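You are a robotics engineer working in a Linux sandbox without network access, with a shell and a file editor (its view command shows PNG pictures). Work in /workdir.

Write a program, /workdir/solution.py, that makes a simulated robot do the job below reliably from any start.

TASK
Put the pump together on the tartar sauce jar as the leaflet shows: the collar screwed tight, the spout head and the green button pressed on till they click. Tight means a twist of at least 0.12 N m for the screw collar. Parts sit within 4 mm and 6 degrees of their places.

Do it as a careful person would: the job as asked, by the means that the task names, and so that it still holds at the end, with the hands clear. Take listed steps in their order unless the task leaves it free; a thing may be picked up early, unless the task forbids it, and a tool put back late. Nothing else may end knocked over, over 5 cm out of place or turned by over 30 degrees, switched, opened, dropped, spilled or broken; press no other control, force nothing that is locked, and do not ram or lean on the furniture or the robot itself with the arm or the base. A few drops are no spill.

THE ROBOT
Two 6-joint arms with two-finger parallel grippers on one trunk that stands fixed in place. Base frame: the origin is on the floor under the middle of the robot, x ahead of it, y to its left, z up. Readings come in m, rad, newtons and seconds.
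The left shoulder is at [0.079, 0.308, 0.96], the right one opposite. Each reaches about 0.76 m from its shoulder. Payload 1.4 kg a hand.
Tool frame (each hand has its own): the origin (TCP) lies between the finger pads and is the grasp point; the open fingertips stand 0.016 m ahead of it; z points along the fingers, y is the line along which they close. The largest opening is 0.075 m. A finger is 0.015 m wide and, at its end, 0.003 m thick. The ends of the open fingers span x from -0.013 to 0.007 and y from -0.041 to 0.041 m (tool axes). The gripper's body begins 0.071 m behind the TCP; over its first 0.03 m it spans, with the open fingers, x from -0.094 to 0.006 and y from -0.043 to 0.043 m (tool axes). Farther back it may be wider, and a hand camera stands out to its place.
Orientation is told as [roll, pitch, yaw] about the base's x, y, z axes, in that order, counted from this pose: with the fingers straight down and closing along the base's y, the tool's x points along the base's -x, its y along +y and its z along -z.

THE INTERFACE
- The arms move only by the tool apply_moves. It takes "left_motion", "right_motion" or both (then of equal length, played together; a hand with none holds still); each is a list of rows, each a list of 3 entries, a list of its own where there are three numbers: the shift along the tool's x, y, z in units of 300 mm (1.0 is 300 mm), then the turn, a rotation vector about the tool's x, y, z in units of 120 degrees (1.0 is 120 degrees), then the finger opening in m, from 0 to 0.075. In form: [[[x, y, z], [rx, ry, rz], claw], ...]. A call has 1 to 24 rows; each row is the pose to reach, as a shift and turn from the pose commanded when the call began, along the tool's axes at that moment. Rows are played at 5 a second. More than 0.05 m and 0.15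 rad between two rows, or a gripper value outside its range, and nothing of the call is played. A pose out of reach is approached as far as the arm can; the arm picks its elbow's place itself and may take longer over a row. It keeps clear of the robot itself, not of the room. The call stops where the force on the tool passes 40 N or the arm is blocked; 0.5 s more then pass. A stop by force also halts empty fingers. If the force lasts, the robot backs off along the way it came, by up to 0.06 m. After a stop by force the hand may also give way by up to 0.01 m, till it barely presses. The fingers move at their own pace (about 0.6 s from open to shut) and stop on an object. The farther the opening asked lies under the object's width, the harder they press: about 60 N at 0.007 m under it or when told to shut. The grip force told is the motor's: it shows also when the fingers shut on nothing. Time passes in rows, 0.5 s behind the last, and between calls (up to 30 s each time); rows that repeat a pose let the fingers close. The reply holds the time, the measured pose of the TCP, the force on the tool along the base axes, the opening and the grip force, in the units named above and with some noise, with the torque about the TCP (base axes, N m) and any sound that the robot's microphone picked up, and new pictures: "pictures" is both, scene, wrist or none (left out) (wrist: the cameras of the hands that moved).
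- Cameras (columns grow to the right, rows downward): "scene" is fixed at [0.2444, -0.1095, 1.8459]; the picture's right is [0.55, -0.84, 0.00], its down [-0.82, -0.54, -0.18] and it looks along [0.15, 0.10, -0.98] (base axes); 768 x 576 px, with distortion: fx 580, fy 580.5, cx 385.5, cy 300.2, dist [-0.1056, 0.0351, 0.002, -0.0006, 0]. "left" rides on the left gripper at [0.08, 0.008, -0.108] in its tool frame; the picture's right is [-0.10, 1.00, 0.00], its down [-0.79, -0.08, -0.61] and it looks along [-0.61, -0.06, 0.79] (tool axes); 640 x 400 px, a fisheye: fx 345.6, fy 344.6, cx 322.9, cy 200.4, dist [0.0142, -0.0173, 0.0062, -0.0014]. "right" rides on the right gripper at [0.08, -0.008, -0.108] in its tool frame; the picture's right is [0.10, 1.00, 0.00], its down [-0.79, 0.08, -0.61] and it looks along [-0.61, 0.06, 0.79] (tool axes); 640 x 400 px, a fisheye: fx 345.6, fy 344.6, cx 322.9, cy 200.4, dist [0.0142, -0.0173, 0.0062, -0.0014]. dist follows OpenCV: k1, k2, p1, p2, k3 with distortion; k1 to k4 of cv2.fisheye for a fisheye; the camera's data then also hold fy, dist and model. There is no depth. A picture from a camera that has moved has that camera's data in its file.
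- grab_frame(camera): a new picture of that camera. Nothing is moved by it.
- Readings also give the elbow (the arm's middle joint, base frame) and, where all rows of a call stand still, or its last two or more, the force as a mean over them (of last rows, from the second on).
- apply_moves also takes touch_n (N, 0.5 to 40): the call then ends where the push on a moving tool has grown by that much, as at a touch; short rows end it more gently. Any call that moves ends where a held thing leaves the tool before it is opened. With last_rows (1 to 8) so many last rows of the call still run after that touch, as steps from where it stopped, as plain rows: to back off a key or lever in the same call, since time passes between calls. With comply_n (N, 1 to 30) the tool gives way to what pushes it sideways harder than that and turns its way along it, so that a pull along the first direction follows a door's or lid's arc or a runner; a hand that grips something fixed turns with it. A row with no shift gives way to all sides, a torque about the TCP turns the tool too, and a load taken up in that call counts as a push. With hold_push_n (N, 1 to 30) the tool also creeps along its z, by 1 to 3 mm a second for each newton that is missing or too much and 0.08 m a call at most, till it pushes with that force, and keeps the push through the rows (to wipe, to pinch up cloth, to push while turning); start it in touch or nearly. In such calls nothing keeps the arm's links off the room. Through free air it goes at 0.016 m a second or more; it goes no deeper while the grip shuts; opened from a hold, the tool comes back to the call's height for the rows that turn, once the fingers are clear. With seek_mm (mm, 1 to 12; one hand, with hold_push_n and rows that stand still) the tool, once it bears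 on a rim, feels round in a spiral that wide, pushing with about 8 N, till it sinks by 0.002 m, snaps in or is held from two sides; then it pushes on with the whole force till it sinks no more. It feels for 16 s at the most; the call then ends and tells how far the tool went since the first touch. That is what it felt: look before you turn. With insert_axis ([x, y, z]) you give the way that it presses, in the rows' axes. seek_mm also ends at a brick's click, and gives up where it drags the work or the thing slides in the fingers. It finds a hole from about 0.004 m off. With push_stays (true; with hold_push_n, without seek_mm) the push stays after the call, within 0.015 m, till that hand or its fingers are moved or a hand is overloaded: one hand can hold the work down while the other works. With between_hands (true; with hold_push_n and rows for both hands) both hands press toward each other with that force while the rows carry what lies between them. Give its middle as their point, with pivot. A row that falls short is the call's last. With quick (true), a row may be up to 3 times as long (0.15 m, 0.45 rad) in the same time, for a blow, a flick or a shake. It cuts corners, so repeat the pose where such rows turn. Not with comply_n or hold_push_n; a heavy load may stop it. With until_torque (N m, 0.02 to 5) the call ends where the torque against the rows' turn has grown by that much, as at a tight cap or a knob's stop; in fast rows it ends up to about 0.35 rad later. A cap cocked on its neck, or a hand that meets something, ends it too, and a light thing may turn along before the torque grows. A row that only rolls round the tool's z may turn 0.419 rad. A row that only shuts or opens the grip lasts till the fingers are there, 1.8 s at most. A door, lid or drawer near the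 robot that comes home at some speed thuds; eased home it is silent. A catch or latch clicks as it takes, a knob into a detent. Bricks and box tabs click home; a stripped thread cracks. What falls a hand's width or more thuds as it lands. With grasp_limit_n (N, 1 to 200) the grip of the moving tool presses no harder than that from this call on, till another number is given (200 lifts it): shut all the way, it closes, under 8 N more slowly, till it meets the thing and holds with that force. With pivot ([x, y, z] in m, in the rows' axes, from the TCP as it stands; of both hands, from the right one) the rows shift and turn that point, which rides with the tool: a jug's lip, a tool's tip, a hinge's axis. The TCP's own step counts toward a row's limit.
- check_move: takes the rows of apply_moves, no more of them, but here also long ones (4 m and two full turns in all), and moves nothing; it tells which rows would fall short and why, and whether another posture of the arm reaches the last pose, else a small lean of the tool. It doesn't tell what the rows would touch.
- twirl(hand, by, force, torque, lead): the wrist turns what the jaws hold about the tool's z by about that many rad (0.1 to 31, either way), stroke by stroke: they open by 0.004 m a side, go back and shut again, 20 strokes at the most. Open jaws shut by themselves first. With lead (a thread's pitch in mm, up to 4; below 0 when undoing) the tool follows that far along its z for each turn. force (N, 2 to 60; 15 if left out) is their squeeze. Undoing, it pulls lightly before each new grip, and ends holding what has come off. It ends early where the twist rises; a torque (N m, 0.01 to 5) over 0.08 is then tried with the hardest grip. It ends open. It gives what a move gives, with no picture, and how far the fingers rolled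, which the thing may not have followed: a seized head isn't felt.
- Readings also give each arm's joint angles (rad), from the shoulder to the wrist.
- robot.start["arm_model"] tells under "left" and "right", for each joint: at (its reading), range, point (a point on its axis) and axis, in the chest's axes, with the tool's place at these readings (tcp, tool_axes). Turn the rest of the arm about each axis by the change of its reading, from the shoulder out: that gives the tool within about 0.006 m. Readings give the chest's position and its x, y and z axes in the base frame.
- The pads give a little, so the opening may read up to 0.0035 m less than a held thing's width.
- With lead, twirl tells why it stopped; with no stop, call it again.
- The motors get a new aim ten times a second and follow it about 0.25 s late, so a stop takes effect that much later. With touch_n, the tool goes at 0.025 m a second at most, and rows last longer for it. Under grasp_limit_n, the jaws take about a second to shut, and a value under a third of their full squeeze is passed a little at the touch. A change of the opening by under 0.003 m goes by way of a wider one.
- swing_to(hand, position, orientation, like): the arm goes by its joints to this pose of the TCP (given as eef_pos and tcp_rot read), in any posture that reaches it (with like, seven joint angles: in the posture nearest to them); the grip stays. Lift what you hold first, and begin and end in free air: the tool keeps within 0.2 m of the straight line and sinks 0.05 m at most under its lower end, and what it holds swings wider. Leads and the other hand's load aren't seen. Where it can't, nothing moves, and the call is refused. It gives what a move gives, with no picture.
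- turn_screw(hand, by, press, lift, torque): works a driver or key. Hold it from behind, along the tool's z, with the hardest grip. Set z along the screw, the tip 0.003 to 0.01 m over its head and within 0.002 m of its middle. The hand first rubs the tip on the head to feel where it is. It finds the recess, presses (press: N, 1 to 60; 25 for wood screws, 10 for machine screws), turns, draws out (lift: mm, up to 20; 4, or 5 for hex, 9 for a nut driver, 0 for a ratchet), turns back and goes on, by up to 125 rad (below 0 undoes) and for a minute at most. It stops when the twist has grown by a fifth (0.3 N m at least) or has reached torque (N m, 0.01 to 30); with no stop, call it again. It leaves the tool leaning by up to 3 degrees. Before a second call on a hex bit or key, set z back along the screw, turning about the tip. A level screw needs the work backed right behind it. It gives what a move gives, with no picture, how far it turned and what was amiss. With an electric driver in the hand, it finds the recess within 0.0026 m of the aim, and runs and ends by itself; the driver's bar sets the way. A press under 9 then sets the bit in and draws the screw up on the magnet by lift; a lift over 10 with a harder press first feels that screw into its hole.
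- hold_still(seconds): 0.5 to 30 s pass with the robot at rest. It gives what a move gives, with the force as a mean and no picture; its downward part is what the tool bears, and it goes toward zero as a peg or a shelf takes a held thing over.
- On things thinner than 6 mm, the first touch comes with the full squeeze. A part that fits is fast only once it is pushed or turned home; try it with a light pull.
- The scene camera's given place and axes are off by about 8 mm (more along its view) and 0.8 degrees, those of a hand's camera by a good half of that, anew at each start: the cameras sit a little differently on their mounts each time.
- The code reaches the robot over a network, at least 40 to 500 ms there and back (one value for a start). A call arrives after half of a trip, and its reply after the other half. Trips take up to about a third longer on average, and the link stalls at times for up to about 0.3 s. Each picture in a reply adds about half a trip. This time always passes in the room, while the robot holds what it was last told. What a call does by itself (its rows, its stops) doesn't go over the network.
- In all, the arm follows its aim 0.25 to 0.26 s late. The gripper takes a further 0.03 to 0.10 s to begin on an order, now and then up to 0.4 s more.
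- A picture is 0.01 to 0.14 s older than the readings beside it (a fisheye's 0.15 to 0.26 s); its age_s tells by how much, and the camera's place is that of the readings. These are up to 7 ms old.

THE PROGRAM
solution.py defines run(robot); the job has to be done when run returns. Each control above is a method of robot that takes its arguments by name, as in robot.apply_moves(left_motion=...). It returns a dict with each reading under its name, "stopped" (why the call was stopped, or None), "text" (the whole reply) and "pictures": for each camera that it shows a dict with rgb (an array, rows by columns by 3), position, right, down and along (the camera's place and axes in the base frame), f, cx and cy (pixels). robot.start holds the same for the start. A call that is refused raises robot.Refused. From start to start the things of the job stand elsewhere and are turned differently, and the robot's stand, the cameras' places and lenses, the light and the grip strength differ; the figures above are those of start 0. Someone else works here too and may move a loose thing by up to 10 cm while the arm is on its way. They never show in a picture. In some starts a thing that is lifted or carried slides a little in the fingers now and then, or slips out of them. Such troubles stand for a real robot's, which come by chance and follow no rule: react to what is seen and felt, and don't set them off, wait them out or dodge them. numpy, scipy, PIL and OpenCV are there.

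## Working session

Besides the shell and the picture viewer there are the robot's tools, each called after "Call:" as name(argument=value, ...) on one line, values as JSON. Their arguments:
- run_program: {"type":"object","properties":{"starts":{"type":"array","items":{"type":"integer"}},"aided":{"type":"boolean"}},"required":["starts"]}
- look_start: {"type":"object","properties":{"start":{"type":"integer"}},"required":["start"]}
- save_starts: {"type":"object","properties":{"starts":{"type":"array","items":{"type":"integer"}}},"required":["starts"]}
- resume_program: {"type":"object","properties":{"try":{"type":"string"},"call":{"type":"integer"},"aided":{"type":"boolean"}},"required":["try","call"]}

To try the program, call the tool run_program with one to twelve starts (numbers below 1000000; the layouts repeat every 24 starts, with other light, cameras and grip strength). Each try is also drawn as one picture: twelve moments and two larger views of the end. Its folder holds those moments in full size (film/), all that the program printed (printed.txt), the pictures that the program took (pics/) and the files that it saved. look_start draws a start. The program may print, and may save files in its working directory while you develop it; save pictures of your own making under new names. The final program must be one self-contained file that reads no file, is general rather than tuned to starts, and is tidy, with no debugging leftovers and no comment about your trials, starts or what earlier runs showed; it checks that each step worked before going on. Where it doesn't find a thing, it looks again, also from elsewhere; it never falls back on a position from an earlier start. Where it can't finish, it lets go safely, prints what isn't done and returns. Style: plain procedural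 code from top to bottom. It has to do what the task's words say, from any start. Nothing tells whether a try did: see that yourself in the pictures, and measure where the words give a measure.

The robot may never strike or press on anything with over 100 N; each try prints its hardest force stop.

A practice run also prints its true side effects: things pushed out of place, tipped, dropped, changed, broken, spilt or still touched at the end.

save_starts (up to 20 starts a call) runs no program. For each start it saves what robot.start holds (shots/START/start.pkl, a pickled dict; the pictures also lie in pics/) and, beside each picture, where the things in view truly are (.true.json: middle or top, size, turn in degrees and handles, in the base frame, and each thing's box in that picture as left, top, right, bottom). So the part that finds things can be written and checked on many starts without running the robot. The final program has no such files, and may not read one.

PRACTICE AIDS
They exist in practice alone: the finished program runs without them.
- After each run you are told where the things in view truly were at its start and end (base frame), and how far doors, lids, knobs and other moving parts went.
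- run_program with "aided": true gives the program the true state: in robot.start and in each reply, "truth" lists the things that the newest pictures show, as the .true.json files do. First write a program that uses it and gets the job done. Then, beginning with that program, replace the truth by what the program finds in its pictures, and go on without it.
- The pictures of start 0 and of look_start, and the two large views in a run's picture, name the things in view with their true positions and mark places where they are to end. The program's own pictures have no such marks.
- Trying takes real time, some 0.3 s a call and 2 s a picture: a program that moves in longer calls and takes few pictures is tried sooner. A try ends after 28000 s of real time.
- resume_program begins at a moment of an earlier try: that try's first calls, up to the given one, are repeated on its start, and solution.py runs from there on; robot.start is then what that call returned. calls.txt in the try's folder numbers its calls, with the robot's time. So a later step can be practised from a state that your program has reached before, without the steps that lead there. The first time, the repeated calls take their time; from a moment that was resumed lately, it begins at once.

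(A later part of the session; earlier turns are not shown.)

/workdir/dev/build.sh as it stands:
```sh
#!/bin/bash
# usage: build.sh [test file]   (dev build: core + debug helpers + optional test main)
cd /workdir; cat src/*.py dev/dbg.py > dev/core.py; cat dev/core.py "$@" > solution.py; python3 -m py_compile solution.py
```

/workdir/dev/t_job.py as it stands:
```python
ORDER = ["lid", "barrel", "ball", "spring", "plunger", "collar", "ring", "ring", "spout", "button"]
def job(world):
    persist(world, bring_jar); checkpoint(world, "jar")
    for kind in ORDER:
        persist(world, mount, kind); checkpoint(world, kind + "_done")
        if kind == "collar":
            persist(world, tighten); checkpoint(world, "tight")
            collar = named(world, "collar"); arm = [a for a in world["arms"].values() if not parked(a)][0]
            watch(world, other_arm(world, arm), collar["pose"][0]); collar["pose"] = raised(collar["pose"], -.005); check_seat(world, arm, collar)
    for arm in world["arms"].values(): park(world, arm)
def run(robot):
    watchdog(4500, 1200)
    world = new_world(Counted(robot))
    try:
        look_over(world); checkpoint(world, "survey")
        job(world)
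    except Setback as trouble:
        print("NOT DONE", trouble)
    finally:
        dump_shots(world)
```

```bash
cd /workdir; cat src/65_jar* src/70_mount* src/80_run*
```

```text
# ---------------------------------------------------------------- bringing the jar within reach

def outline(jar, positions):
    """Points round the jar's foot, with the jar at each of the positions."""
    return positions[..., None, :] + (SHAPES["jar"][0]["points"][:48] + UP * .004) @ jar["pose"][1].T


def in_the_way(jar, goals, things, margin):
    """For each goal, which of the things the jar would come too near to on its way there."""
    ways = np.linspace(jar["pose"][0], goals, 9, axis=1)
    gone, found = norm(ways - jar["pose"][0]), []
    for thing in things:
        far = np.min([distance([thing], outline(jar, ways) * [1, 1, 0] + UP * height, within=.04) for height in (TABLE + .004, middle_of(thing)[2])], (0, 3))
        inside = distance([dict(jar, pose=(np.zeros(3), jar["pose"][1]))], middle_of(thing) - ways) < 0
        found.append((inside | (far < np.minimum(far[:, :1] - .002 + .12 * gone, margin))).any(1))
    return np.array(found).T


def jar_goal(world, jar):
    """The place between the boards that is best for working on the jar, counting the parts that have to make way."""
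    goals = np.vstack([jar["pose"][0], GRID[24:70:3, 100:200:3].reshape(-1, 3)])
    near, far = np.sort([norm(goals[:, :2] - arm["points"][0][:2]) for arm in world["arms"].values()], 0)
    cost = 60 * np.maximum(near - JAR_REACH, 0) + 20 * np.maximum(far - .52, 0) + 3 * norm(goals - goals[0]) + (norm(goals - goals[0]) > 0)
    kept = np.argsort(cost)[:250]
    things = [thing for thing in lying(world, jar) if thing["kind"] != "leaflet"]
    weights = [20 if "board" in thing["kind"] else 1.2 if thing["kind"] in ("ball", "spring", "lid") else .7 for thing in things]
    cost = cost[kept] + sum(in_the_way(jar, goals[kept], things, margin) @ weights * share for margin, share in ((.012, .9), (.025, .1)))
    note("jar goal", goals[kept[cost.argmin()]], "from", goals[0], cost.min(), near[kept[cost.argmin()]], far[kept[cost.argmin()]])  #DBG
    return goals[kept[cost.argmin()]]


def clear_way(world, jar, goal):
    """Stands the parts elsewhere that lie in the jar's way or lean on it."""
    ghosts = [dict(jar, pose=(position, jar["pose"][1])) for position in np.linspace(jar["pose"][0], goal, 4)[1:]]
    for _ in range(10):
        parts = [thing for thing in lying(world, jar) if thing["kind"] in GRIPS]
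        parts = [thing for thing, blocks in zip(parts, in_the_way(jar, goal[None], parts, .012)[0])
                 if blocks or lean_of(thing["pose"][1]) > .4 and distance([jar], edges(thing, UP)[0]).min() < .004]
        if not parts:
            return
        picks = [[pick_costs(arm, thing, lying(world, thing)) for arm in world["arms"].values()] for thing in parts]
        thing, picks = min(zip(parts, picks), key=lambda pair: np.min(pair[1]))
        cost, arm, grip, place = plan_shift(world, thing, picks, lying(world, thing) + ghosts)
        if arm is None:
            raise Setback(f"the {thing['kind']} can't be taken out of the jar's way")
        note("CLEAR", thing["kind"], cost, thing["pose"][0], place[0])  #DBG
        take(world, arm, thing, grip)
        set_down(world, arm, place)


def wall_grips():
    """The tool's poses in the jar's own frame at which it pinches the middle of a wall, above the sauce."""
    yaw, tilt, side = (a.ravel() for a in np.meshgrid(np.arange(4) * np.pi / 2, np.radians([10, 20, 30, 38, 46, 54]), [-1, 1]))
    axes = tool_axes(yaw, tilt)
    return heading(yaw + side * np.pi / 2) * .0505 + UP * (.105 + .006 * np.cos(tilt) + .007 * np.sin(tilt))[:, None] - axes @ PINCH, axes


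def drag(world, jar, goal):
    """Draws the jar over the table by one of its walls."""
    arms, things, grips = list(world["arms"].values()), lying(world, jar), wall_grips()
    costs = sum(np.array([ease(arm, compose((position, jar["pose"][1]), grips), (0, .045), .03, things + [dict(jar, pose=(position - UP * .03, jar["pose"][1]))])
                          for arm in arms]) for position in np.linspace(jar["pose"][0], goal, 3))
    if not np.isfinite(costs.min()):
        raise Setback("the jar is out of reach")
    index, k = np.unravel_index(costs.argmin(), costs.shape)
    arm = arms[index]
    note("DRAG", arm["name"], k, costs.min(1), jar["pose"][0], goal)  #DBG
    reach_for(world, arm, jar, (grips[0][k], grips[1][k]), .03)
    set_fingers(world, arm, 0, grasp_limit_n=60)
    start = tool_pose(arm)
    grasp, end, pull = compose(invert(start), jar["pose"]), start[0] + goal - jar["pose"][0], np.zeros(6)
    for _ in range(20):
        rest = end - tool_pose(arm)[0]
        if norm(rest[:2]) < .008:
            break
        step = rest * min(1, .03 / norm(rest))
        q = solve(arm, (tool_pose(arm)[0] + step * [1, 1, 0] + rest * UP, start[1]), arm["q"])[0]
        stopped = command(world, {arm["name"]: list(np.linspace(arm["aim"], q + pull, 5)[1:])})["stopped"]
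        pull = .9 * (arm["aim"] - arm["q"])
        note("  drag", rest * 1e3, pose_error(tool_pose(arm), (end, start[1])) * 1e3, "F", arm["force"], arm["gap"])  #DBG
        if stopped or norm(arm["force"][:2]) > 28:
            break
    command(world, {arm["name"]: list(np.linspace(arm["aim"], arm["q"], 4)[1:])})
    position, axes = compose(tool_pose(arm), grasp)
    jar["pose"] = np.r_[position[:2], TABLE], turn(yaw_of(axes) * UP)
    set_fingers(world, arm, .03)
    go_straight(world, arm, raised(tool_pose(arm), .05), .008, free=False)
    sight(world, arm, jar, freedom(.005, .005, .0003, .001, .001, .06))
    if jar["score"] < LEAST_SCORE:
        lose(jar, "the jar isn't where it was drawn to")


def bring_jar(world):
    """Has the jar stand free where both arms can work on it."""
    for _ in range(3):
        jar = locate(world, "jar")
        goal = jar_goal(world, jar)
        clear_way(world, jar, goal)
        if norm(goal - jar["pose"][0]) < .015:
            return
        drag(world, jar, goal)

# ---------------------------------------------------------------- setting parts in

# For each part: what it goes on or into, the height of the mouth there, how high up the part it meets that,
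# how high over the table it is let go, and how far off it may be sideways.
MOUNTS = {"lid": ("jar", .124, 0, .1175, .001), "barrel": ("lid", .0343, 0, .032, .0015), "ball": ("barrel", .134, 0, .168, .002),
          "spring": ("barrel", .134, 0, .123, .0009), "plunger": ("barrel", .134, 0, .127, .0008), "collar": ("plunger", .1043, .022, .150, .0005),
          "ring": ("plunger", .1043, 0, .172, .0005), "spout": ("plunger", .1043, 0, .221, .0006), "button": ("spout", .0385, 0, .251, .0006)}
# How loosely each part sits: sideways, in height, in lean and in yaw.
LOOSENESS = {"jar": (.0007, .0003, .001, .004), "lid": (.0007, .0004, .002, .005), "barrel": (.0005, .0004, .004, 0), "plunger": (.0005, .001, .03, 0),
             "collar": (.0005, .001, .01, 0), "ring": (.0005, .001, .02, 0), "spout": (.0007, .0007, .02, .03), "button": (.0007, .0007, .02, 0)}
PRINTED = .02


def label_side(world):
    """Which of the jar's sides bears the label; sides that haven't shown yet are looked at."""
    jar = named(world, "jar")
    for tries in range(9):
        prints = np.array([np.median(seen) if seen else np.nan for seen in jar["print"]])
        unseen = np.flatnonzero(np.isnan(prints))
        if (prints > PRINTED).any() or not len(unseen):
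            return np.nanargmax(prints)
        if len(unseen) == 1:
            return unseen[0]
        outward = yaw_of(jar["pose"][1]) + (unseen[tries // 2 % len(unseen)] - 1) * np.pi / 2
        arm = list(world["arms"].values())[tries % 2]
        park(world, other_arm(world, arm))
        if watch(world, arm, spot(jar["pose"], .07) + heading(outward) * .06, outward + np.pi, slopes=(.6, .4, .8), distances=(.18, .22, .28)):
            read_label(world, look(world, arm))
    raise Setback("the jar's label can't be seen")


def seat_pose(world, kind):
    """Where a part is to be when it is let go."""
    jar, parts = named(world, "jar"), pump(world)
    axis = jar if kind == "lid" else named(world, "lid" if kind == "barrel" else "barrel")
    height = MOUNTS[kind][3] + .0106 * sum(kind == thing["kind"] == "ring" for thing in parts)
    yaw = yaw_of(jar["pose"][1]) + (label_side(world) * np.pi / 2 if kind == "spout" else 0)
    return np.r_[spot(axis["pose"], .12 * (axis["kind"] == "barrel"))[:2], TABLE + height], turn(yaw * UP)


def mouth_pose(world, thing):
    """Where a part is when it just meets what it goes on or into, turned as near to its present yaw as it may be."""
    base, height, lead = MOUNTS[thing["kind"]][:3]
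    yaw, period = yaw_of(thing["pose"][1]), GRIPS[thing["kind"]][2]
    if period:
        yaw += wrap(yaw_of(seat_pose(world, thing["kind"])[1]) - yaw, period)
    return spot(named(world, base)["pose"], height) - UP * lead, turn(yaw * UP)


def rise_for(world, thing):
    """How far over its seat a part is clear of the pump."""
    return mouth_pose(world, thing)[0][2] + MOUNTS[thing["kind"]][2] + .022 - seat_pose(world, thing["kind"])[0][2]


def fetch(world, thing):
    """Has a hand take a part so that it can set it in; where no grip is good for both, the part is first stood elsewhere."""
    kind, arms, things = thing["kind"], list(world["arms"].values()), lying(world, thing)
    onward = [place_costs(arm, kind, seat_pose(world, kind), rise_for(world, thing), things) for arm in arms]
    for shifts in range(3):
        picks = [pick_costs(arm, thing, things) for arm in arms]
        cost, arm, grip = best_grip(world, kind, np.add(picks, onward))
        shift = plan_shift(world, thing, picks, things, onward) if cost > AWKWARD and shifts < 2 else (np.inf,)
        note("FETCH", kind, cost, arm["name"], "shift", shift[0])  #DBG
        if not shift[0] < cost - 1:
            break
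        take(world, shift[1], thing, shift[2])
        set_down(world, shift[1], shift[3])
    if not np.isfinite(cost):
        raise Setback(f"there is no way to take the {kind} to its place")
    take(world, arm, thing, grip)
    return arm


def measure(world, arm, thing, looseness, anew):
    """Fits a part and the pump to new views from both hands; anew, it reckons with the pump having shifted."""
    views, parts = look(world, arm, other_arm(world, arm)), [other for other in pump(world) if other is not thing]
    freedoms = [freedom(*np.repeat(LOOSENESS[other["kind"]], (2, 1, 2, 1))) * (1 if anew else .25) for other in parts]
    before = [t["pose"] for t in [thing] + parts + views]  #DBG
    fit([thing] + parts, [looseness] + freedoms, views, lying(world, thing, *parts), .007 * anew, [slack * (1 if anew else .6) for slack in view_slack(views)])
    adopt(world, views)
    if arm["held"]:
        thing["grasp"] = compose(invert(tool_pose(arm)), thing["pose"])
    note("measure", *[f'{t.get("kind", t.get("name"))} {t.get("score", 0):.2f}/{t.get("seen", 0)} {pose_error(t["pose"], b) * 1e3}' for t, b in zip([thing] + parts + views, before)])  #DBG
    for view in views: view["fitted"] = [dict(t) for t in world["things"]]  #DBG
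    tell(world)  #DBG
    if np.average([other["score"] for other in parts], weights=[other["seen"] + 1 for other in parts]) < LEAST_SCORE:
        lose(named(world, "jar"), "the jar isn't where it was")
    if anew:
        read_label(world, views)


def line_up(world, arm):
    """Brings the held part to where a short dip takes it into the mouth. Returns its height over that."""
    thing = arm["held"]
    kind, marker = thing["kind"], (UP * MOUNTS[thing["kind"]][2], np.eye(3))
    within = np.array([MOUNTS[kind][4], .002, .03, .02 if GRIPS[kind][2] else .3])
    for count in range(7):
        measure(world, arm, thing, grasp_freedom(arm) * (kind != "ball"), count == 0)
        mouth = mouth_pose(world, thing)
        height = thing["pose"][0][2] - mouth[0][2]
        goal = over(arm, hold_pose(arm, mouth), np.clip(height, .0035, .0055))
        error = pose_error(compose(compose(goal, thing["grasp"]), marker), compose(thing["pose"], marker))
        note("line up", kind, count, error * 1e3, "height", height * 1e3)  #DBG
        if misfit(error, within) < 1 + .1 * count or count == 6:
            return height
        if height > .012:
            go_straight(world, arm, over(arm, hold_pose(arm, mouth), .008), .008)
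        settle(world, arm, goal, compose(thing["grasp"], marker)[0], within * .8)


def enter(world, arm):
    """Takes the held part over the pump and dips it in; where it comes to rest on a rim, it is lifted and lined up again."""
    thing, watcher = arm["held"], other_arm(world, arm)
    kind, rise = thing["kind"], rise_for(world, thing)
    hover(world, arm, hold_pose(arm, plan_place(world, arm, seat_pose(world, kind), rise)), rise)
    if not watch(world, watcher, mouth_pose(world, thing)[0] + UP * .005, drop=rise + .01):
        raise Setback("the other hand's camera has no view of the work")
    for _ in range(4):
        height = line_up(world, arm)
        mouth = mouth_pose(world, thing)
        probe = min(mouth[0][2] - seat_pose(world, kind)[0][2], .012)
        if kind == "ball":
            return
        dip(world, arm, height + probe + .002)
        note("dipped", kind, pose_error(thing["pose"], mouth) * 1e3, "F", arm["force"])  #DBG
        if kind in ("spout", "button"): measure(world, arm, thing, grasp_freedom(arm), False); return  #DBG
        if mouth[0][2] - thing["pose"][0][2] > .55 * probe:
            return
        measure(world, arm, thing, grasp_freedom(arm), False)  #DBG
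        go_straight(world, arm, hold_pose(arm, raised(mouth, .007)), .004, free=False)
    raise Setback(f"the {kind} doesn't go in")


def lower(world, arm):
    """Slides the held part down to its seat."""
    thing = arm["held"]
    seat = seat_pose(world, thing["kind"])[0], mouth_pose(world, thing)[1]
    if thing["pose"][0][2] - seat[0][2] > .008:
        go_straight(world, arm, hold_pose(arm, raised(seat, .003)), .005, free=False)
        note("lowered", thing["kind"], pose_error(thing["pose"], seat) * 1e3, "F", arm["force"])  #DBG
        if thing["kind"] != "spring":
            dip(world, arm, np.clip(thing["pose"][0][2] - seat[0][2], 0, .01) + .004)
        note("touched", thing["kind"], pose_error(thing["pose"], seat) * 1e3, "F", arm["force"])  #DBG


def press(world, arm):
    """Presses the held part straight down, harder and harder till it clicks. Tells whether it did."""
    thing, start, clicked = arm["held"], tool_pose(arm), False
    for force in (4, 8, 13, 18, 23, 28, 33):
        q = solve(arm, raised(start, tool_pose(arm)[0][2] - start[0][2]), arm["q"])[0]
        aim = q - force * point_jacobian(arm, thing["pose"][0])[2] / JOINT_STIFFNESS
        reply = command(world, {arm["name"]: [(arm["aim"] + aim) / 2, aim, aim]})
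        note("  press", force, pose_error(tool_pose(arm), start) * 1e3, "F", arm["force"], reply[arm["name"] + "_ft_torque"], arm["gap"])  #DBG
        clicked = "click" in reply["text"]
        if clicked or reply["stopped"]:
            break
    command(world, {arm["name"]: list(np.linspace(arm["aim"], arm["q"], 4)[1:])})
    note("  unloaded", pose_error(tool_pose(arm), start) * 1e3, "F", arm["force"])  #DBG
    return clicked


def check_seat(world, arm, thing):
    """Looks whether a part that has been let go sits as it should."""
    kind = thing["kind"]
    measure(world, arm, thing, freedom(.001, .001, .003, .03, .03, .03 * (kind in UNROUND)), True)
    error = pose_error(thing["pose"], (seat_pose(world, kind)[0], mouth_pose(world, thing)[1]))
    note("SEAT", kind, thing["score"], error * 1e3, "height", (thing["pose"][0][2] - TABLE) * 1e3)  #DBG
    thing["seated"] = True


def mount(world, kind):
    """Sets a part of the kind in."""
    locate(world, "jar")
    arm = fetch(world, locate(world, kind))
    thing = arm["held"]
    checkpoint(world, kind + "_taken")  #DBG
    enter(world, arm)
    checkpoint(world, kind + "_entered")  #DBG
    if kind in ("spout", "button"):
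        set_fingers(world, arm, 0, grasp_limit_n=60)
        note("PRESSED", kind, press(world, arm))  #DBG
    else:
        lower(world, arm)
    if kind in ("ball", "spring"):
        forget(world, thing)
    let_go(world, arm)
    if kind not in ("ball", "spring"):
        check_seat(world, arm, thing)
    else: look(world, arm, other_arm(world, arm)); tell(world, kind)  #DBG


def tighten(world):
    """Screws the collar on, stroke by stroke, till the twist tells that it is tight."""
    collar, arms = named(world, "collar"), list(world["arms"].values())
    collar["pose"] = collar["pose"][0], np.eye(3)
    costs = [ease(arm, compose(collar["pose"], grips("collar")), (0, .02), WIDE - .004, lying(world)) + grip_costs("collar") for arm in arms]
    above = [ease(arm, compose(collar["pose"], grips("collar")), (lift_height(collar),), WIDE, lying(world)) for arm in arms]
    cost, arm, grip = best_grip(world, "collar", np.max([np.roll(costs, steps, 1) for steps in range(7)], 0) + .3 * np.array(above))
    if not np.isfinite(cost):
        raise Setback("the collar can't be reached to turn it")
    park(world, other_arm(world, arm))
    reach_for(world, arm, collar, grip, WIDE)
    axis, turns = collar["pose"][0], np.linspace(0, -np.pi / 2, 16)[1:]
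    start = compose((axis, np.eye(3)), grip)
    for stroke in range(16):
        set_fingers(world, arm, 0, grasp_limit_n=15)
        if not .045 < arm["gap"] < .056:
            raise Setback("the fingers missed the collar")
        held = tool_pose(arm)
        poses = compose((axis + UP * .003 * turns[:, None] / 2 / np.pi - UP * .001, turn(turns[:, None] * UP)), (held[0] - axis, held[1]))
        reply = follow(world, {arm["name"]: list(solve(arm, poses)[0])}, free=False, until_torque=.2, **({"pictures": "wrist"} if stroke % 2 else {}))  #DBG
        turned = -turn_vector(tool_pose(arm)[1] @ held[1].T)[2]
        note("stroke", stroke, turned, "from", pose_error(held, start) * 1e3, "end", pose_error(tool_pose(arm), (poses[0][-1], poses[1][-1])) * 1e3, "F", arm["force"], reply[arm["name"] + "_ft_torque"], arm["gap"])  #DBG
        tell(world, "collar", "jar", "lid", "plunger")  #DBG
        set_fingers(world, arm, WIDE)
        if reply["stopped"] and turned < .5:
            break
        start = raised(start, -.003 * turned / 2 / np.pi)
        go_along(world, arm, joint_line(arm, arm["q"], solve(arm, compose((axis, turn(-turned / 2 * UP)), (start[0] - axis, start[1])))[0])[:-1]
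                 + joint_line(arm, solve(arm, compose((axis, turn(-turned / 2 * UP)), (start[0] - axis, start[1])))[0], solve(arm, start)[0]))
    draw_up(world, arm, .05)

# ---------------------------------------------------------------- the job

def look_over(world):
    """Calibrates the arms and finds everything on the table."""
    scene = new_view(world, "scene", world["robot"].start["pictures"]["scene"])
    for arm in world["arms"].values():
        swing(world, arm, solve(arm, (np.array([.3, .42 * arm["side"], 1.0]), tool_axes(0., .1)))[0])
    views = look_round(world)
    register(world, [scene], .01)
    survey(world, views + [scene])
    if any(thing["kind"] == "jar" for thing in world["things"]):
        read_label(world, views + [scene])


def recover(world):
    """Gets back to where a step can begin: the hands clear and empty, and all things' places known."""
    for arm in world["arms"].values():
        set_fingers(world, arm, arm["opening"] if arm["held"] else max(arm["opening"], min(arm["gap"] + .016, WIDE)))
        check_hold(arm)
        if not parked(arm):
            draw_up(world, arm, .04)
    for kind in [thing["kind"] for thing in world["things"] if thing.get("lost")]:
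        locate(world, kind)
    for arm in world["arms"].values():
        if arm["held"]:
            put_aside(world, arm)


def persist(world, step, *arguments):
    """Does a step, and after a setback does it again."""
    for attempt in range(6):
        try:
            if attempt:
                recover(world)
            return step(world, *arguments)
        except (Setback, world["robot"].Refused) as trouble:
            print(f"Setback: {trouble}.")
            note("SETBACK", trouble)  #DBG
    raise Setback("it went wrong each time")
```

```bash
cd /workdir; cat src/25_shapes* src/35_fit*
```

```text
# ---------------------------------------------------------------- shapes

def solid(low, high, radius, bore=0, half=(0, 0), at=(0, 0, 0), lean=0.0, ball=False):
    """A prism along z, sizes in mm: a rectangle of the half sizes with a rim of the radius round it.

    It is kept as the planes that bound it, and as points and directions along its edges.
    """
    low, high, radius, bore, half = low / 1000, high / 1000, radius / 1000, bore / 1000, np.array([*half, 0]) / 1000
    pose = np.array(at) / 1000, turn([0, lean, 0])
    normals = np.vstack([heading(np.arange(16) * np.pi / 8), UP, -UP])
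    bounds = np.r_[np.abs(normals[:16]) @ half + radius, high, -low]
    if ball:
        normals[:16] = unit(normals[:16] + UP * np.tile([.5, -.5], 8)[:, None])
        bounds = radius * (.88 + normals[:, 2])
    rings = [] if ball else [(low, radius, half), (high, radius, half)] + ([(high, bore, half)] if bore else [])
    points, along = [np.zeros((0, 3))], [np.zeros((0, 3))]
    for height, size, core in rings:
        outward = heading((np.arange(181) + .5) * np.pi / 90)
        ring = np.sign(outward) * core + outward * size + UP * height
        length = np.r_[0, np.cumsum(norm(np.diff(ring, axis=0)))]
        count = int(np.clip(length[-1] / .005, 12, 48))
        marks = (np.arange(count) + .5) * length[-1] / count
        here, ahead = (np.stack([np.interp(marks + step, length, ring[:, k]) for k in range(3)], 1) for step in (-2e-4, 2e-4))
        points.append((here + ahead) / 2)
        along.append(unit(ahead - here))
    normals = normals @ pose[1].T
    return dict(low=low, high=high, radius=radius, half=half, pose=pose, ball=ball, planes=np.c_[normals, bounds + normals @ pose[0]],
                middle=pose[0] + pose[1] @ UP * (low + high) / 2, size=np.hypot(norm(half) + radius, (high - low) / 2),
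                points=pose[0] + np.vstack(points) @ pose[1].T, along=np.vstack(along) @ pose[1].T)


def block(corners):
    """A convex solid through its corners."""
    planes = np.unique(np.round(ConvexHull(corners).equations, 6), axis=0) * [1, 1, 1, -1]
    return dict(planes=np.resize(planes, (18, 4)), middle=corners.mean(0), size=norm(corners - corners.mean(0)).max(), corners=corners)


SHAPES = {
    "jar": [solid(0, 8, 5, half=(58, 58)), solid(8, 124, 5.5, bore=3, half=(46.3, 46.3))],
    "lid": [solid(7, 10, .5, half=(55, 55)), solid(10, 34.3, 21, bore=16.5), solid(0, 7, 1, half=(46.5, 46.5))],
    "barrel": [solid(5, 120, 15.5), solid(120, 123, 21), solid(123, 134, 15.7, bore=12.7)],
    "ball": [solid(0, 14, 7, ball=True)],
    "spring": [solid(.8, 69.6, 10.8)],
    "plunger": [solid(0, 19.6, 11.2), solid(19.6, 104.3, 5.7)],
    "collar": [solid(.5, 30.5, 26.4, bore=6.6)],
    "ring": [solid(.6, 10.6, 13, bore=6.5)],
    "spout": [solid(0, 29.5, 14.8), solid(29.5, 38.5, 4.8), solid(15, 79, 5.5, at=(0, 0, 22), lean=-1.6), solid(1, 15.5, 5.5, at=(-82.5, 0, 0))],
    "button": [solid(1, 12, 18.7)],
    "pump board": [solid(0, 8, 12, half=(123, 98)), solid(8, 30, 20.5, bore=16.5, at=(-75, 65, 0)), solid(8, 30, 6, at=(-75, -5, 0)), solid(8, 18, 6, at=(-75, -68, 0))],
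    "spout board": [solid(0, 8, 12, half=(123, 98)), solid(8, 18, 15.5, at=(80, 65, 0)), solid(8, 19, 5.3, at=(-5, -55, 0))],
    "leaflet": [solid(0, 330, 1, half=(60, 200), at=(55, 0, -27), lean=.46)],
}
# A finger's outline in the tool's axes, with y counted outward from its pad.
FINGER_OUTLINE = np.array([[-32.7, .9, -15], [-6.5, 0, 15.3], [5.2, 0, 16], [6.2, 2.4, 16], [6, 7.4, -11], [6.2, 20, -42]]) / 1000
FINGER_BLOCKS = [[block(np.array([[x, y * side, z] for z, rear, thick in levels for x in (rear, 6.3) for y in (0, thick)]) / 1000)
                  for levels in ([(16, -7, 2.5), (-11, -30, 7.5)], [(-11, -30, 7.5), (-45, -58, 22)], [(-45, -58, 22), (-70, -94, 25)])]
                 for side in (-1, 1)]
HAND_BLOCKS = [block(np.array([[x, y, z] for x in xs for y in (-width, width) for z in zs]) / 1000)
               for xs, width, zs in (((-94, 7), 46, (-66, -100)), ((-80, -8), 36, (-100, -200)))]


def finger_shift(gap, side):
    return np.array([0, side * gap / 2, 0])


def hand_solids(pose, gap):
    """The hand's blocks, each with its pose."""
    fingers = [(part, (pose[0] + pose[1] @ finger_shift(gap, side), pose[1])) for side, parts in zip((-1, 1), FINGER_BLOCKS) for part in parts]
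    return fingers + [(part, pose) for part in HAND_BLOCKS]


def middle_of(thing):
    return thing["pose"][0] + thing["pose"][1] @ SHAPES[thing["kind"]][0]["middle"]


def thing_solids(things):
    return [(part, thing["pose"]) for thing in things for part in SHAPES[thing["kind"]]]


def placed(solids):
    """The planes, middles and sizes of solids in the base frame."""
    planes, middles = np.zeros((len(solids), 18, 4), np.float32), np.zeros((len(solids), 3))
    for k, (part, (position, axes)) in enumerate(solids):
        normals = part["planes"][:, :3] @ axes.T
        planes[k], middles[k] = np.c_[normals, part["planes"][:, 3] + normals @ position], position + axes @ part["middle"]
    return planes, middles, np.array([part["size"] for part, _ in solids])


def hidden(eye, points, blockers, shrink=.0008):
    """Which points can't be seen from the eye for the placed solids."""
    planes, middles, sizes = blockers
    rays = (points - eye).astype(np.float32)
    ahead = np.clip((middles - eye) @ rays.T / (rays * rays).sum(1), 0, 1)
    solids, lines = np.nonzero(norm(eye + ahead[..., None] * rays - middles[:, None]) < sizes[:, None])
    room = (planes[..., 3] - shrink - planes[..., :3] @ eye.astype(np.float32))[solids]
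    pace = apply(planes[solids, :, :3], rays[lines]) + 1e-12
    enter, leave = np.where(pace < 0, room / pace, 0).max(1), np.where(pace > 0, room / pace, 1).min(1)
    return np.bincount(lines, enter < np.minimum(leave, 1), len(points)) > 0


def edges(thing, eye):
    """Points along a thing's edges and its outline as seen from the eye, and their directions."""
    position, axes = thing["pose"]
    points, along = [], []
    for part in SHAPES[thing["kind"]]:
        origin, turned = part["pose"]
        seen_from = ((eye - position) @ axes - origin) @ turned
        if part["ball"]:
            # A mirror ball shows the table in its lower part; what stands out is the line where the table's image ends.
            spokes = unit(unit(seen_from - part["middle"]) + unit(heading(np.arange(21) * np.pi / 10) - UP * .1) @ axes)
            points.append(part["middle"] + unit(spokes[1:] + spokes[:-1]) * part["radius"])
            along.append(unit(spokes[1:] - spokes[:-1]))
            continue
        points.append(part["points"])
        along.append(part["along"])
        heights = np.linspace(part["low"], part["high"], 2 * min(int((part["high"] - part["low"]) / .004), 14) + 1)[1::2]
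        for side in (-1, 1):
            corner = np.zeros(3)
            for _ in range(2):
                x, y, _ = seen_from - corner
                outward = heading(np.arctan2(y, x) + side * np.arccos(part["radius"] / max(np.hypot(x, y), part["radius"])))
                corner = np.sign(outward) * part["half"]
            points.append(origin + (corner + outward * part["radius"] + heights[:, None] * UP) @ turned.T)
            along.append(np.tile(turned[:, 2], (len(heights), 1)))
    return position + np.vstack(points) @ axes.T, np.vstack(along) @ axes.T


# ---------------------------------------------------------------- fitting shapes to pictures

def freedom(*spreads, axes=np.eye(3), about=np.zeros(3)):
    """Shifts along and turns about the axes, the turns round a point that far from the thing's origin."""
    columns = np.kron(np.eye(2), axes) * spreads
    columns[:3] += np.cross(about, columns[3:].T).T
    return columns


def in_sight(view, points, blockers):
    """The pixels of points, and which of them show in the picture."""
    pixels, size = project(view, points), view["rgb"].shape[1::-1]
    inside = (pixels > 3).all(1) & (pixels < np.subtract(size, 4)).all(1) & ((points - view["pose"][0]) @ view["pose"][1][:, 2] > 0)
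    inside[inside] = sample(view["clear"], pixels[inside]) > 0
    inside[inside] = ~hidden(view["pose"][0], points[inside], blockers)
    return pixels, inside


def coil_picture(view, thing):
    """The picture with the gaps between a spring's coils filled in."""
    pitch = .007 * view["f"] / norm(thing["pose"][0] - view["pose"][0])
    key = "coils", int(pitch / 2) * 2 + 3
    if key not in view:
        grey = cv2.GaussianBlur(np.log(view["rgb"].astype(np.float32) + 20), (0, 0), .6)
        disc = cv2.getStructuringElement(cv2.MORPH_ELLIPSE, (5, 5))
        wires = np.maximum(cv2.morphologyEx(grey, cv2.MORPH_BLACKHAT, disc), cv2.morphologyEx(grey, cv2.MORPH_TOPHAT, disc)).max(-1)
        disc = cv2.getStructuringElement(cv2.MORPH_ELLIPSE, (key[1], key[1]))
        filled = cv2.GaussianBlur(cv2.morphologyEx(np.clip(wires, .05, .25), cv2.MORPH_CLOSE, disc), (0, 0), 1)
        view[key] = np.dstack([(filled * 800).astype(np.uint8)] * 3)
    return view[key]


def trace(view, thing, others, reach):
    """Looks for edges across those of a thing, as far as reach. Gives the places and the strengths of the best
    few at each point, in pixels, and how the thing's edges and the camera move them."""
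    eye = view["pose"][0]
    points, along = edges(thing, eye)
    pixels, shown = in_sight(view, points, placed(thing_solids([thing] + others) + view["solids"]))
    points, along, pixels = points[shown], along[shown], pixels[shown]
    moves = (project(view, points + np.eye(3)[:, None] * 1e-4) - pixels) / 1e-4
    tangents = unit(np.einsum("kij,ik->ij", moves, along))
    normals = tangents[:, ::-1] * [1, -1]
    scale = view["f"] / norm(thing["pose"][0] + thing["pose"][1] @ SHAPES[thing["kind"]][0]["middle"] - eye)
    count = int(2 * min(reach * scale + 4, 40))
    offsets = np.arange(-count, count + 1) / 2
    across = pixels[:, None, None] + offsets[:, None, None] * normals[:, None, None] + np.array([-1.5, 0, 1.5])[:, None] * tangents[:, None, None]
    image = coil_picture(view, thing) if thing["kind"] == "spring" else view["rgb"]
    values = np.log(sample(image, np.clip(across, 0, np.subtract(image.shape[1::-1], 1))).astype(np.float32) + 20)
    level = values.mean(2)
    rise = np.maximum(norm(level[:, 4:] - level[:, :-4]) - .4 * norm(values[:, 2:-2, 2] - values[:, 2:-2, 0]), 0)
    before, here, after = rise[:, :-2], rise[:, 1:-1], rise[:, 2:]
    peaks = np.where((here > before) & (here >= after), here, 0)
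    best = np.argsort(-peaks / (1 + (offsets[3:-3] / count) ** 2), 1)[:, :2 + count // 7]
    before, here, after, peaks = (np.take_along_axis(a, best, 1) for a in (before, here, after, peaks))
    places = offsets[3:-3][best] + np.clip(.25 * (after - before) / np.maximum(2 * here - before - after, 1e-6), -.25, .25)
    shifts = np.einsum("kij,ij->ik", moves, normals)
    return dict(places=places, strengths=peaks ** 2 / (peaks ** 2 + .02), scale=np.full(len(points), scale), span=np.full(len(points), count - 2.0),
                slopes=np.hstack([shifts, np.cross(points - thing["pose"][0], shifts)]),
                camera_slopes=-np.hstack([shifts, np.cross(points - eye, shifts)]), pixels=pixels)


def agreement(found, shifts, blur):
    """How well each found edge agrees with the thing's edges, shifted by so many pixels."""
    width = np.hypot(found["scale"] * blur, .9)[:, None]
    return found["strengths"] * np.exp(-.5 * ((found["places"] - shifts[..., None]) / width) ** 2), width[:, 0]


def fit(things, freedoms, views, others, search=0.0, slack=None):
    """Moves the things till their edges lie on those in the views.

    Each thing's freedom has for its columns the shifts and turns that it may well have; slack has the same for each view.
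    With search it first tries places as far off as that. Each thing's "score" then tells how well it fits, from 0 to 1.
    """
    bodies, freedoms = things + (views if slack else []), freedoms + (slack or [])
    ends = np.cumsum([0] + [freedom.shape[1] for freedom in freedoms])
    moved, picker = np.zeros(ends[-1]), np.random.default_rng(0)
    for reach, blurs in ([(search, (.002, .0015))] if search else []) + [(.003, (.001, .0007, .0004)), (.001, (.0004, .0002, 0))]:
        traces = []
        for i, thing in enumerate(things):
            for k, view in enumerate(views):
                found = trace(view, thing, others + things[:i] + things[i + 1:], reach)
                found["rows"], found["owner"] = np.zeros((len(found["scale"]), ends[-1])), np.full(len(found["scale"]), i)
                found["rows"][:, ends[i]:ends[i + 1]] = found["slopes"] @ freedoms[i]
                if slack:
                    j = len(things) + k
                    found["rows"][:, ends[j]:ends[j + 1]] = found["camera_slopes"] @ freedoms[j]
                for key in ("places", "strengths"):
                    found[key] = np.pad(found[key], ((0, 0), (0, 13 - found[key].shape[1])))
                traces.append(found)
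        found = {key: np.concatenate([part[key] for part in traces]) for key in traces[0]}
        used = max(np.count_nonzero(found["strengths"].any(0)), 1)
        found.update(places=found["places"][:, :used], strengths=found["strengths"][:, :used])
        step, rows = np.zeros(ends[-1]), found["rows"]
        for i in [i for i in [*range(len(things), len(bodies)), *range(len(things))] if reach == search and freedoms[i].any()]:
            own = np.flatnonzero(rows[:, ends[i]:ends[i + 1]].any(1))
            own = {key: value[own[::len(own) // 250 + 1]] for key, value in found.items()}
            for width, blur in ((1.0, search / 5), (.4, search / 8), (.15, search / 12)):
                tries = np.tile(step, (300, 1))
                tries[1:, ends[i]:ends[i + 1]] += picker.normal(size=(299, ends[i + 1] - ends[i])) * width
                step = tries[np.argmax(agreement(own, tries @ own["rows"].T, blur)[0].max(-1).sum(-1) - .5 * (tries ** 2).sum(1))]
        for blur in np.repeat(blurs, 3):
            shares, width = agreement(found, rows @ step, blur)
            shares = shares ** 2 / (shares.sum(1, keepdims=True) + .1)
            weights = shares.sum(1) / width ** 2
            matrix = rows.T * weights @ rows + np.eye(ends[-1])
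            step = np.linalg.solve(matrix, rows.T @ ((shares * found["places"]).sum(1) / width ** 2) - moved)
        moved += step
        for i, body in enumerate(bodies):
            body["pose"] = nudge(body["pose"], freedoms[i] @ step[ends[i]:ends[i + 1]])
    hits = agreement(found, rows @ step, .0002)[0].max(1) - np.minimum(found["strengths"].sum(1) / found["span"], .5)
    doubt = np.linalg.inv(matrix)
    for i, thing in enumerate(things):
        own, block = found["owner"] == i, slice(ends[i], ends[i + 1])
        thing.update(score=hits[own].sum() / (own.sum() + 10), seen=own.sum(), doubt=freedoms[i] @ doubt[block, block] @ freedoms[i].T)
```

```bash
cd /workdir; dev/build.sh dev/t_job.py && wc -l solution.py
```

```text
2080 solution.py
```

Call:
run_program(starts=[4,5,10,26,13], aided=true)

```text
start 4: the program ran to its end; ended at 593 s after 200 calls; force stops 0; side effects: none; picture: runs/016_start4/film.png
truly, at the start (base frame, m): steel sauce jar middle [0.427, 0.124, 0.802], turned 19.0 degrees; square jar lid middle [0.625, 0.344, 0.765], turned -12.0 degrees; pump barrel middle [0.481, 0.361, 0.815], turned 126.0 degrees; valve ball middle [0.355, 0.31, 0.747], turned 106.0 degrees; pump spring middle [0.499, 0.432, 0.783], turned -157.0 degrees; pump plunger middle [0.575, -0.06, 0.801], turned -90.0 degrees; portion ring middle [0.559, -0.166, 0.753], turned 164.0 degrees; portion ring middle [0.47, -0.201, 0.753], turned -84.0 degrees; screw collar middle [0.593, -0.246, 0.761], turned 105.0 degrees; spout head middle [0.326, -0.162, 0.758], turned 72.0 degrees; push button middle [0.475, -0.043, 0.756], turned -19.0 degrees; grey pump board middle [0.513, 0.351, 0.755], turned -91.0 degrees; grey spout board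 middle [0.495, -0.125, 0.75], turned -90.0 degrees
truly, at the end (base frame, m): steel sauce jar middle [0.427, 0.124, 0.802], turned 19.0 degrees; square jar lid middle [0.425, 0.124, 0.875], turned -71.0 degrees; pump barrel middle [0.425, 0.124, 0.842], turned 85.0 degrees; pump spring middle [0.426, 0.123, 0.83], turned 148.0 degrees; pump plunger middle [0.575, -0.06, 0.801], turned -90.0 degrees; portion ring middle [0.559, -0.166, 0.753], turned 164.0 degrees; portion ring middle [0.47, -0.201, 0.753], turned -84.0 degrees; screw collar middle [0.593, -0.246, 0.761], turned 105.0 degrees; spout head middle [0.326, -0.162, 0.758], turned 72.0 degrees; push button middle [0.475, -0.043, 0.756], turned -19.0 degrees; grey pump board middle [0.513, 0.351, 0.755], turned -91.0 degrees
Setback: the plunger can't be found.
Setback: there is no way to take the plunger to its place.
Setback: there is no way to take the plunger to its place.
Setback: there is no way to take the plunger to its place.
Setback: there is no way to take the plunger to its place.
Setback: there is no way to take the plunger to its place.
NOT DONE it went wrong each time

start 5: the program ran to its end; ended at 1828 s after 1389 calls; force stops 0; side effects: pump lid is still touched; picture: runs/016_start5/film.png
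truly, at the start (base frame, m): steel sauce jar middle [0.442, 0.081, 0.802], turned -79.0 degrees; square jar lid middle [0.565, 0.32, 0.765], turned -87.0 degrees; pump barrel middle [0.347, 0.409, 0.807], turned -162.0 degrees; valve ball middle [0.51, 0.434, 0.755], turned 131.0 degrees; pump spring middle [0.619, 0.13, 0.775], turned -9.0 degrees; pump plunger middle [0.575, -0.06, 0.801], turned -90.0 degrees; portion ring middle [0.634, -0.024, 0.752], turned -34.0 degrees; portion ring middle [0.335, 0.052, 0.745], turned -71.0 degrees; screw collar middle [0.644, -0.088, 0.761], turned 75.0 degrees; spout head middle [0.49, -0.141, 0.766], turned -90.0 degrees; push button middle [0.441, -0.242, 0.754], turned -145.0 degrees; grey pump board middle [0.545, 0.359, 0.755], turned -97.0 degrees; grey spout board middle [0.495, -0.125, 0.75], turned -90.0 degrees
truly, at the end (base frame, m): steel sauce jar middle [0.442, 0.081, 0.802], turned -79.0 degrees; square jar lid middle [0.428, 0.079, 0.894], turned 101.0 degrees; pump barrel middle [0.347, 0.409, 0.807], turned -162.0 degrees; valve ball middle [0.51, 0.434, 0.755], turned 131.0 degrees; pump spring middle [0.619, 0.13, 0.775], turned -9.0 degrees; pump plunger middle [0.575, -0.06, 0.801], turned -90.0 degrees; portion ring middle [0.634, -0.024, 0.752], turned -34.0 degrees; portion ring middle [0.335, 0.052, 0.745], turned -71.0 degrees; screw collar middle [0.644, -0.088, 0.761], turned 75.0 degrees; spout head middle [0.49, -0.141, 0.766], turned -90.0 degrees; push button middle [0.441, -0.242, 0.754], turned -145.0 degrees; grey spout board middle [0.495, -0.125, 0.75], turned -90.0 degrees; grey pump board middle [0.545, 0.359, 0.755], turned -97.0 degrees; sauce pump leaflet middle [0.836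, 0.137, 0.873], turned -91.0 degrees
Setback: the lid doesn't go in.
Setback: the lid doesn't go in.
Setback: the lid doesn't go in.
Setback: the lid doesn't go in.
Setback: the lid doesn't go in.
Setback: the lid doesn't go in.
NOT DONE it went wrong each time

start 10: the program ran to its end; ended at 236 s after 79 calls; force stops 0; side effects: none; picture: runs/016_start10/film.png
truly, at the start (base frame, m): steel sauce jar middle [0.447, 0.092, 0.802], turned -84.0 degrees; square jar lid middle [0.609, 0.212, 0.763], turned -63.0 degrees; pump barrel middle [0.321, 0.463, 0.807], turned -127.0 degrees; valve ball middle [0.34, 0.092, 0.747], turned -120.0 degrees; pump spring middle [0.373, -0.02, 0.775], turned -96.0 degrees; pump plunger middle [0.521, -0.113, 0.801], turned -88.0 degrees; portion ring middle [0.279, 0.059, 0.745], turned -162.0 degrees; portion ring middle [0.299, -0.029, 0.745], turned -112.0 degrees; screw collar middle [0.407, -0.309, 0.76], turned -74.0 degrees; spout head middle [0.325, -0.189, 0.762], turned -142.0 degrees; push button middle [0.451, -0.026, 0.748], turned 90.0 degrees; grey pump board middle [0.445, 0.285, 0.755], turned -90.0 degrees; grey spout board middle [0.444, -0.181, 0.75], turned -88.0 degrees
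truly, at the end (base frame, m): steel sauce jar middle [0.447, 0.092, 0.802], turned -84.0 degrees; square jar lid middle [0.449, 0.091, 0.875], turned -84.0 degrees; pump barrel middle [0.449, 0.091, 0.842], turned 160.0 degrees; valve ball middle [0.34, 0.092, 0.747], turned -120.0 degrees; pump spring middle [0.373, -0.02, 0.775], turned -96.0 degrees; pump plunger middle [0.521, -0.113, 0.801], turned -88.0 degrees; portion ring middle [0.279, 0.059, 0.745], turned -162.0 degrees; portion ring middle [0.299, -0.029, 0.745], turned -112.0 degrees; screw collar middle [0.407, -0.309, 0.76], turned -74.0 degrees; spout head middle [0.325, -0.189, 0.762], turned -142.0 degrees; push button middle [0.451, -0.026, 0.748], turned 90.0 degrees; grey spout board middle [0.444, -0.181, 0.75], turned -88.0 degrees
Setback: there is no way to take the ball to its place.
Setback: there is no way to take the ball to its place.
Setback: there is no way to take the ball to its place.
Setback: there is no way to take the ball to its place.
Setback: there is no way to take the ball to its place.
Setback: there is no way to take the ball to its place.
NOT DONE it went wrong each time

start 26: the program ran to its end; ended at 313 s after 99 calls; force stops 0; side effects: none; picture: runs/016_start26/film.png
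truly, at the start (base frame, m): steel sauce jar middle [0.53, 0.034, 0.802], turned 98.0 degrees; square jar lid middle [0.566, 0.251, 0.765], turned 80.0 degrees; pump barrel middle [0.488, 0.477, 0.807], turned 25.0 degrees; valve ball middle [0.565, 0.137, 0.747], turned 111.0 degrees; pump spring middle [0.319, 0.271, 0.783], turned -132.0 degrees; pump plunger middle [0.525, -0.11, 0.8], turned -90.0 degrees; portion ring middle [0.422, -0.335, 0.745], turned 125.0 degrees; portion ring middle [0.321, -0.117, 0.753], turned -18.0 degrees; screw collar middle [0.437, -0.121, 0.763], turned 30.0 degrees; spout head middle [0.341, 0.011, 0.758], turned -124.0 degrees; push button middle [0.277, -0.253, 0.748], turned -23.0 degrees; grey spout board middle [0.445, -0.175, 0.75], turned -90.0 degrees; grey pump board middle [0.452, 0.278, 0.755], turned -90.0 degrees
truly, at the end (base frame, m): steel sauce jar middle [0.447, 0.064, 0.802], turned 95.0 degrees; square jar lid middle [0.449, 0.062, 0.875], turned -175.0 degrees; pump barrel middle [0.449, 0.062, 0.842], turned -24.0 degrees; valve ball middle [0.565, 0.137, 0.747], turned 111.0 degrees; pump spring middle [0.319, 0.271, 0.783], turned -132.0 degrees; pump plunger middle [0.525, -0.11, 0.8], turned -90.0 degrees; portion ring middle [0.422, -0.335, 0.745], turned 125.0 degrees; portion ring middle [0.321, -0.117, 0.753], turned -18.0 degrees; screw collar middle [0.437, -0.121, 0.763], turned 30.0 degrees; spout head middle [0.341, 0.011, 0.758], turned -124.0 degrees; push button middle [0.277, -0.253, 0.748], turned -23.0 degrees
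Setback: the jar isn't where it was.
Setback: there is no way to take the ball to its place.
Setback: there is no way to take the ball to its place.
Setback: there is no way to take the ball to its place.
Setback: there is no way to take the ball to its place.
Setback: there is no way to take the ball to its place.
Setback: there is no way to take the ball to its place.
NOT DONE it went wrong each time

start 13: the program ran to its end; ended at 330 s after 126 calls; force stops 0; side effects: none; picture: runs/016_start13/film.png
truly, at the start (base frame, m): steel sauce jar middle [0.573, 0.005, 0.802], turned 34.0 degrees; square jar lid middle [0.563, 0.221, 0.765], turned -119.0 degrees; pump barrel middle [0.377, 0.077, 0.807], turned -30.0 degrees; valve ball middle [0.44, -0.032, 0.747], turned 0.0 degrees; pump spring middle [0.435, 0.233, 0.783], turned -147.0 degrees; pump plunger middle [0.575, -0.16, 0.801], turned -90.0 degrees; portion ring middle [0.544, -0.38, 0.745], turned -35.0 degrees; portion ring middle [0.688, -0.185, 0.745], turned 170.0 degrees; screw collar middle [0.357, -0.095, 0.76], turned -94.0 degrees; spout head middle [0.402, -0.393, 0.758], turned 53.0 degrees; push button middle [0.34, 0.001, 0.748], turned 9.0 degrees; grey spout board middle [0.495, -0.225, 0.75], turned -90.0 degrees; grey pump board middle [0.516, 0.263, 0.755], turned -98.0 degrees
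truly, at the end (base frame, m): steel sauce jar middle [0.436, 0.049, 0.802], turned 35.0 degrees; square jar lid middle [0.438, 0.049, 0.875], turned -145.0 degrees; pump barrel middle [0.438, 0.045, 0.914], turned -24.0 degrees; valve ball middle [0.451, -0.134, 0.755], turned -121.0 degrees; pump spring middle [0.435, 0.232, 0.783], turned -147.0 degrees; pump plunger middle [0.575, -0.16, 0.801], turned -90.0 degrees; portion ring middle [0.544, -0.38, 0.745], turned -35.0 degrees; portion ring middle [0.688, -0.185, 0.745], turned 170.0 degrees; screw collar middle [0.357, -0.095, 0.76], turned -94.0 degrees; spout head middle [0.402, -0.393, 0.758], turned 53.0 degrees; push button middle [0.34, 0.001, 0.748], turned 9.0 degrees
Setback: there is no way to take the ball to its place.
Setback: there is no way to take the ball to its place.
Setback: there is no way to take the ball to its place.
Setback: there is no way to take the ball to its place.
Setback: there is no way to take the ball to its place.
Setback: there is no way to take the ball to its place.
NOT DONE it went wrong each time
```

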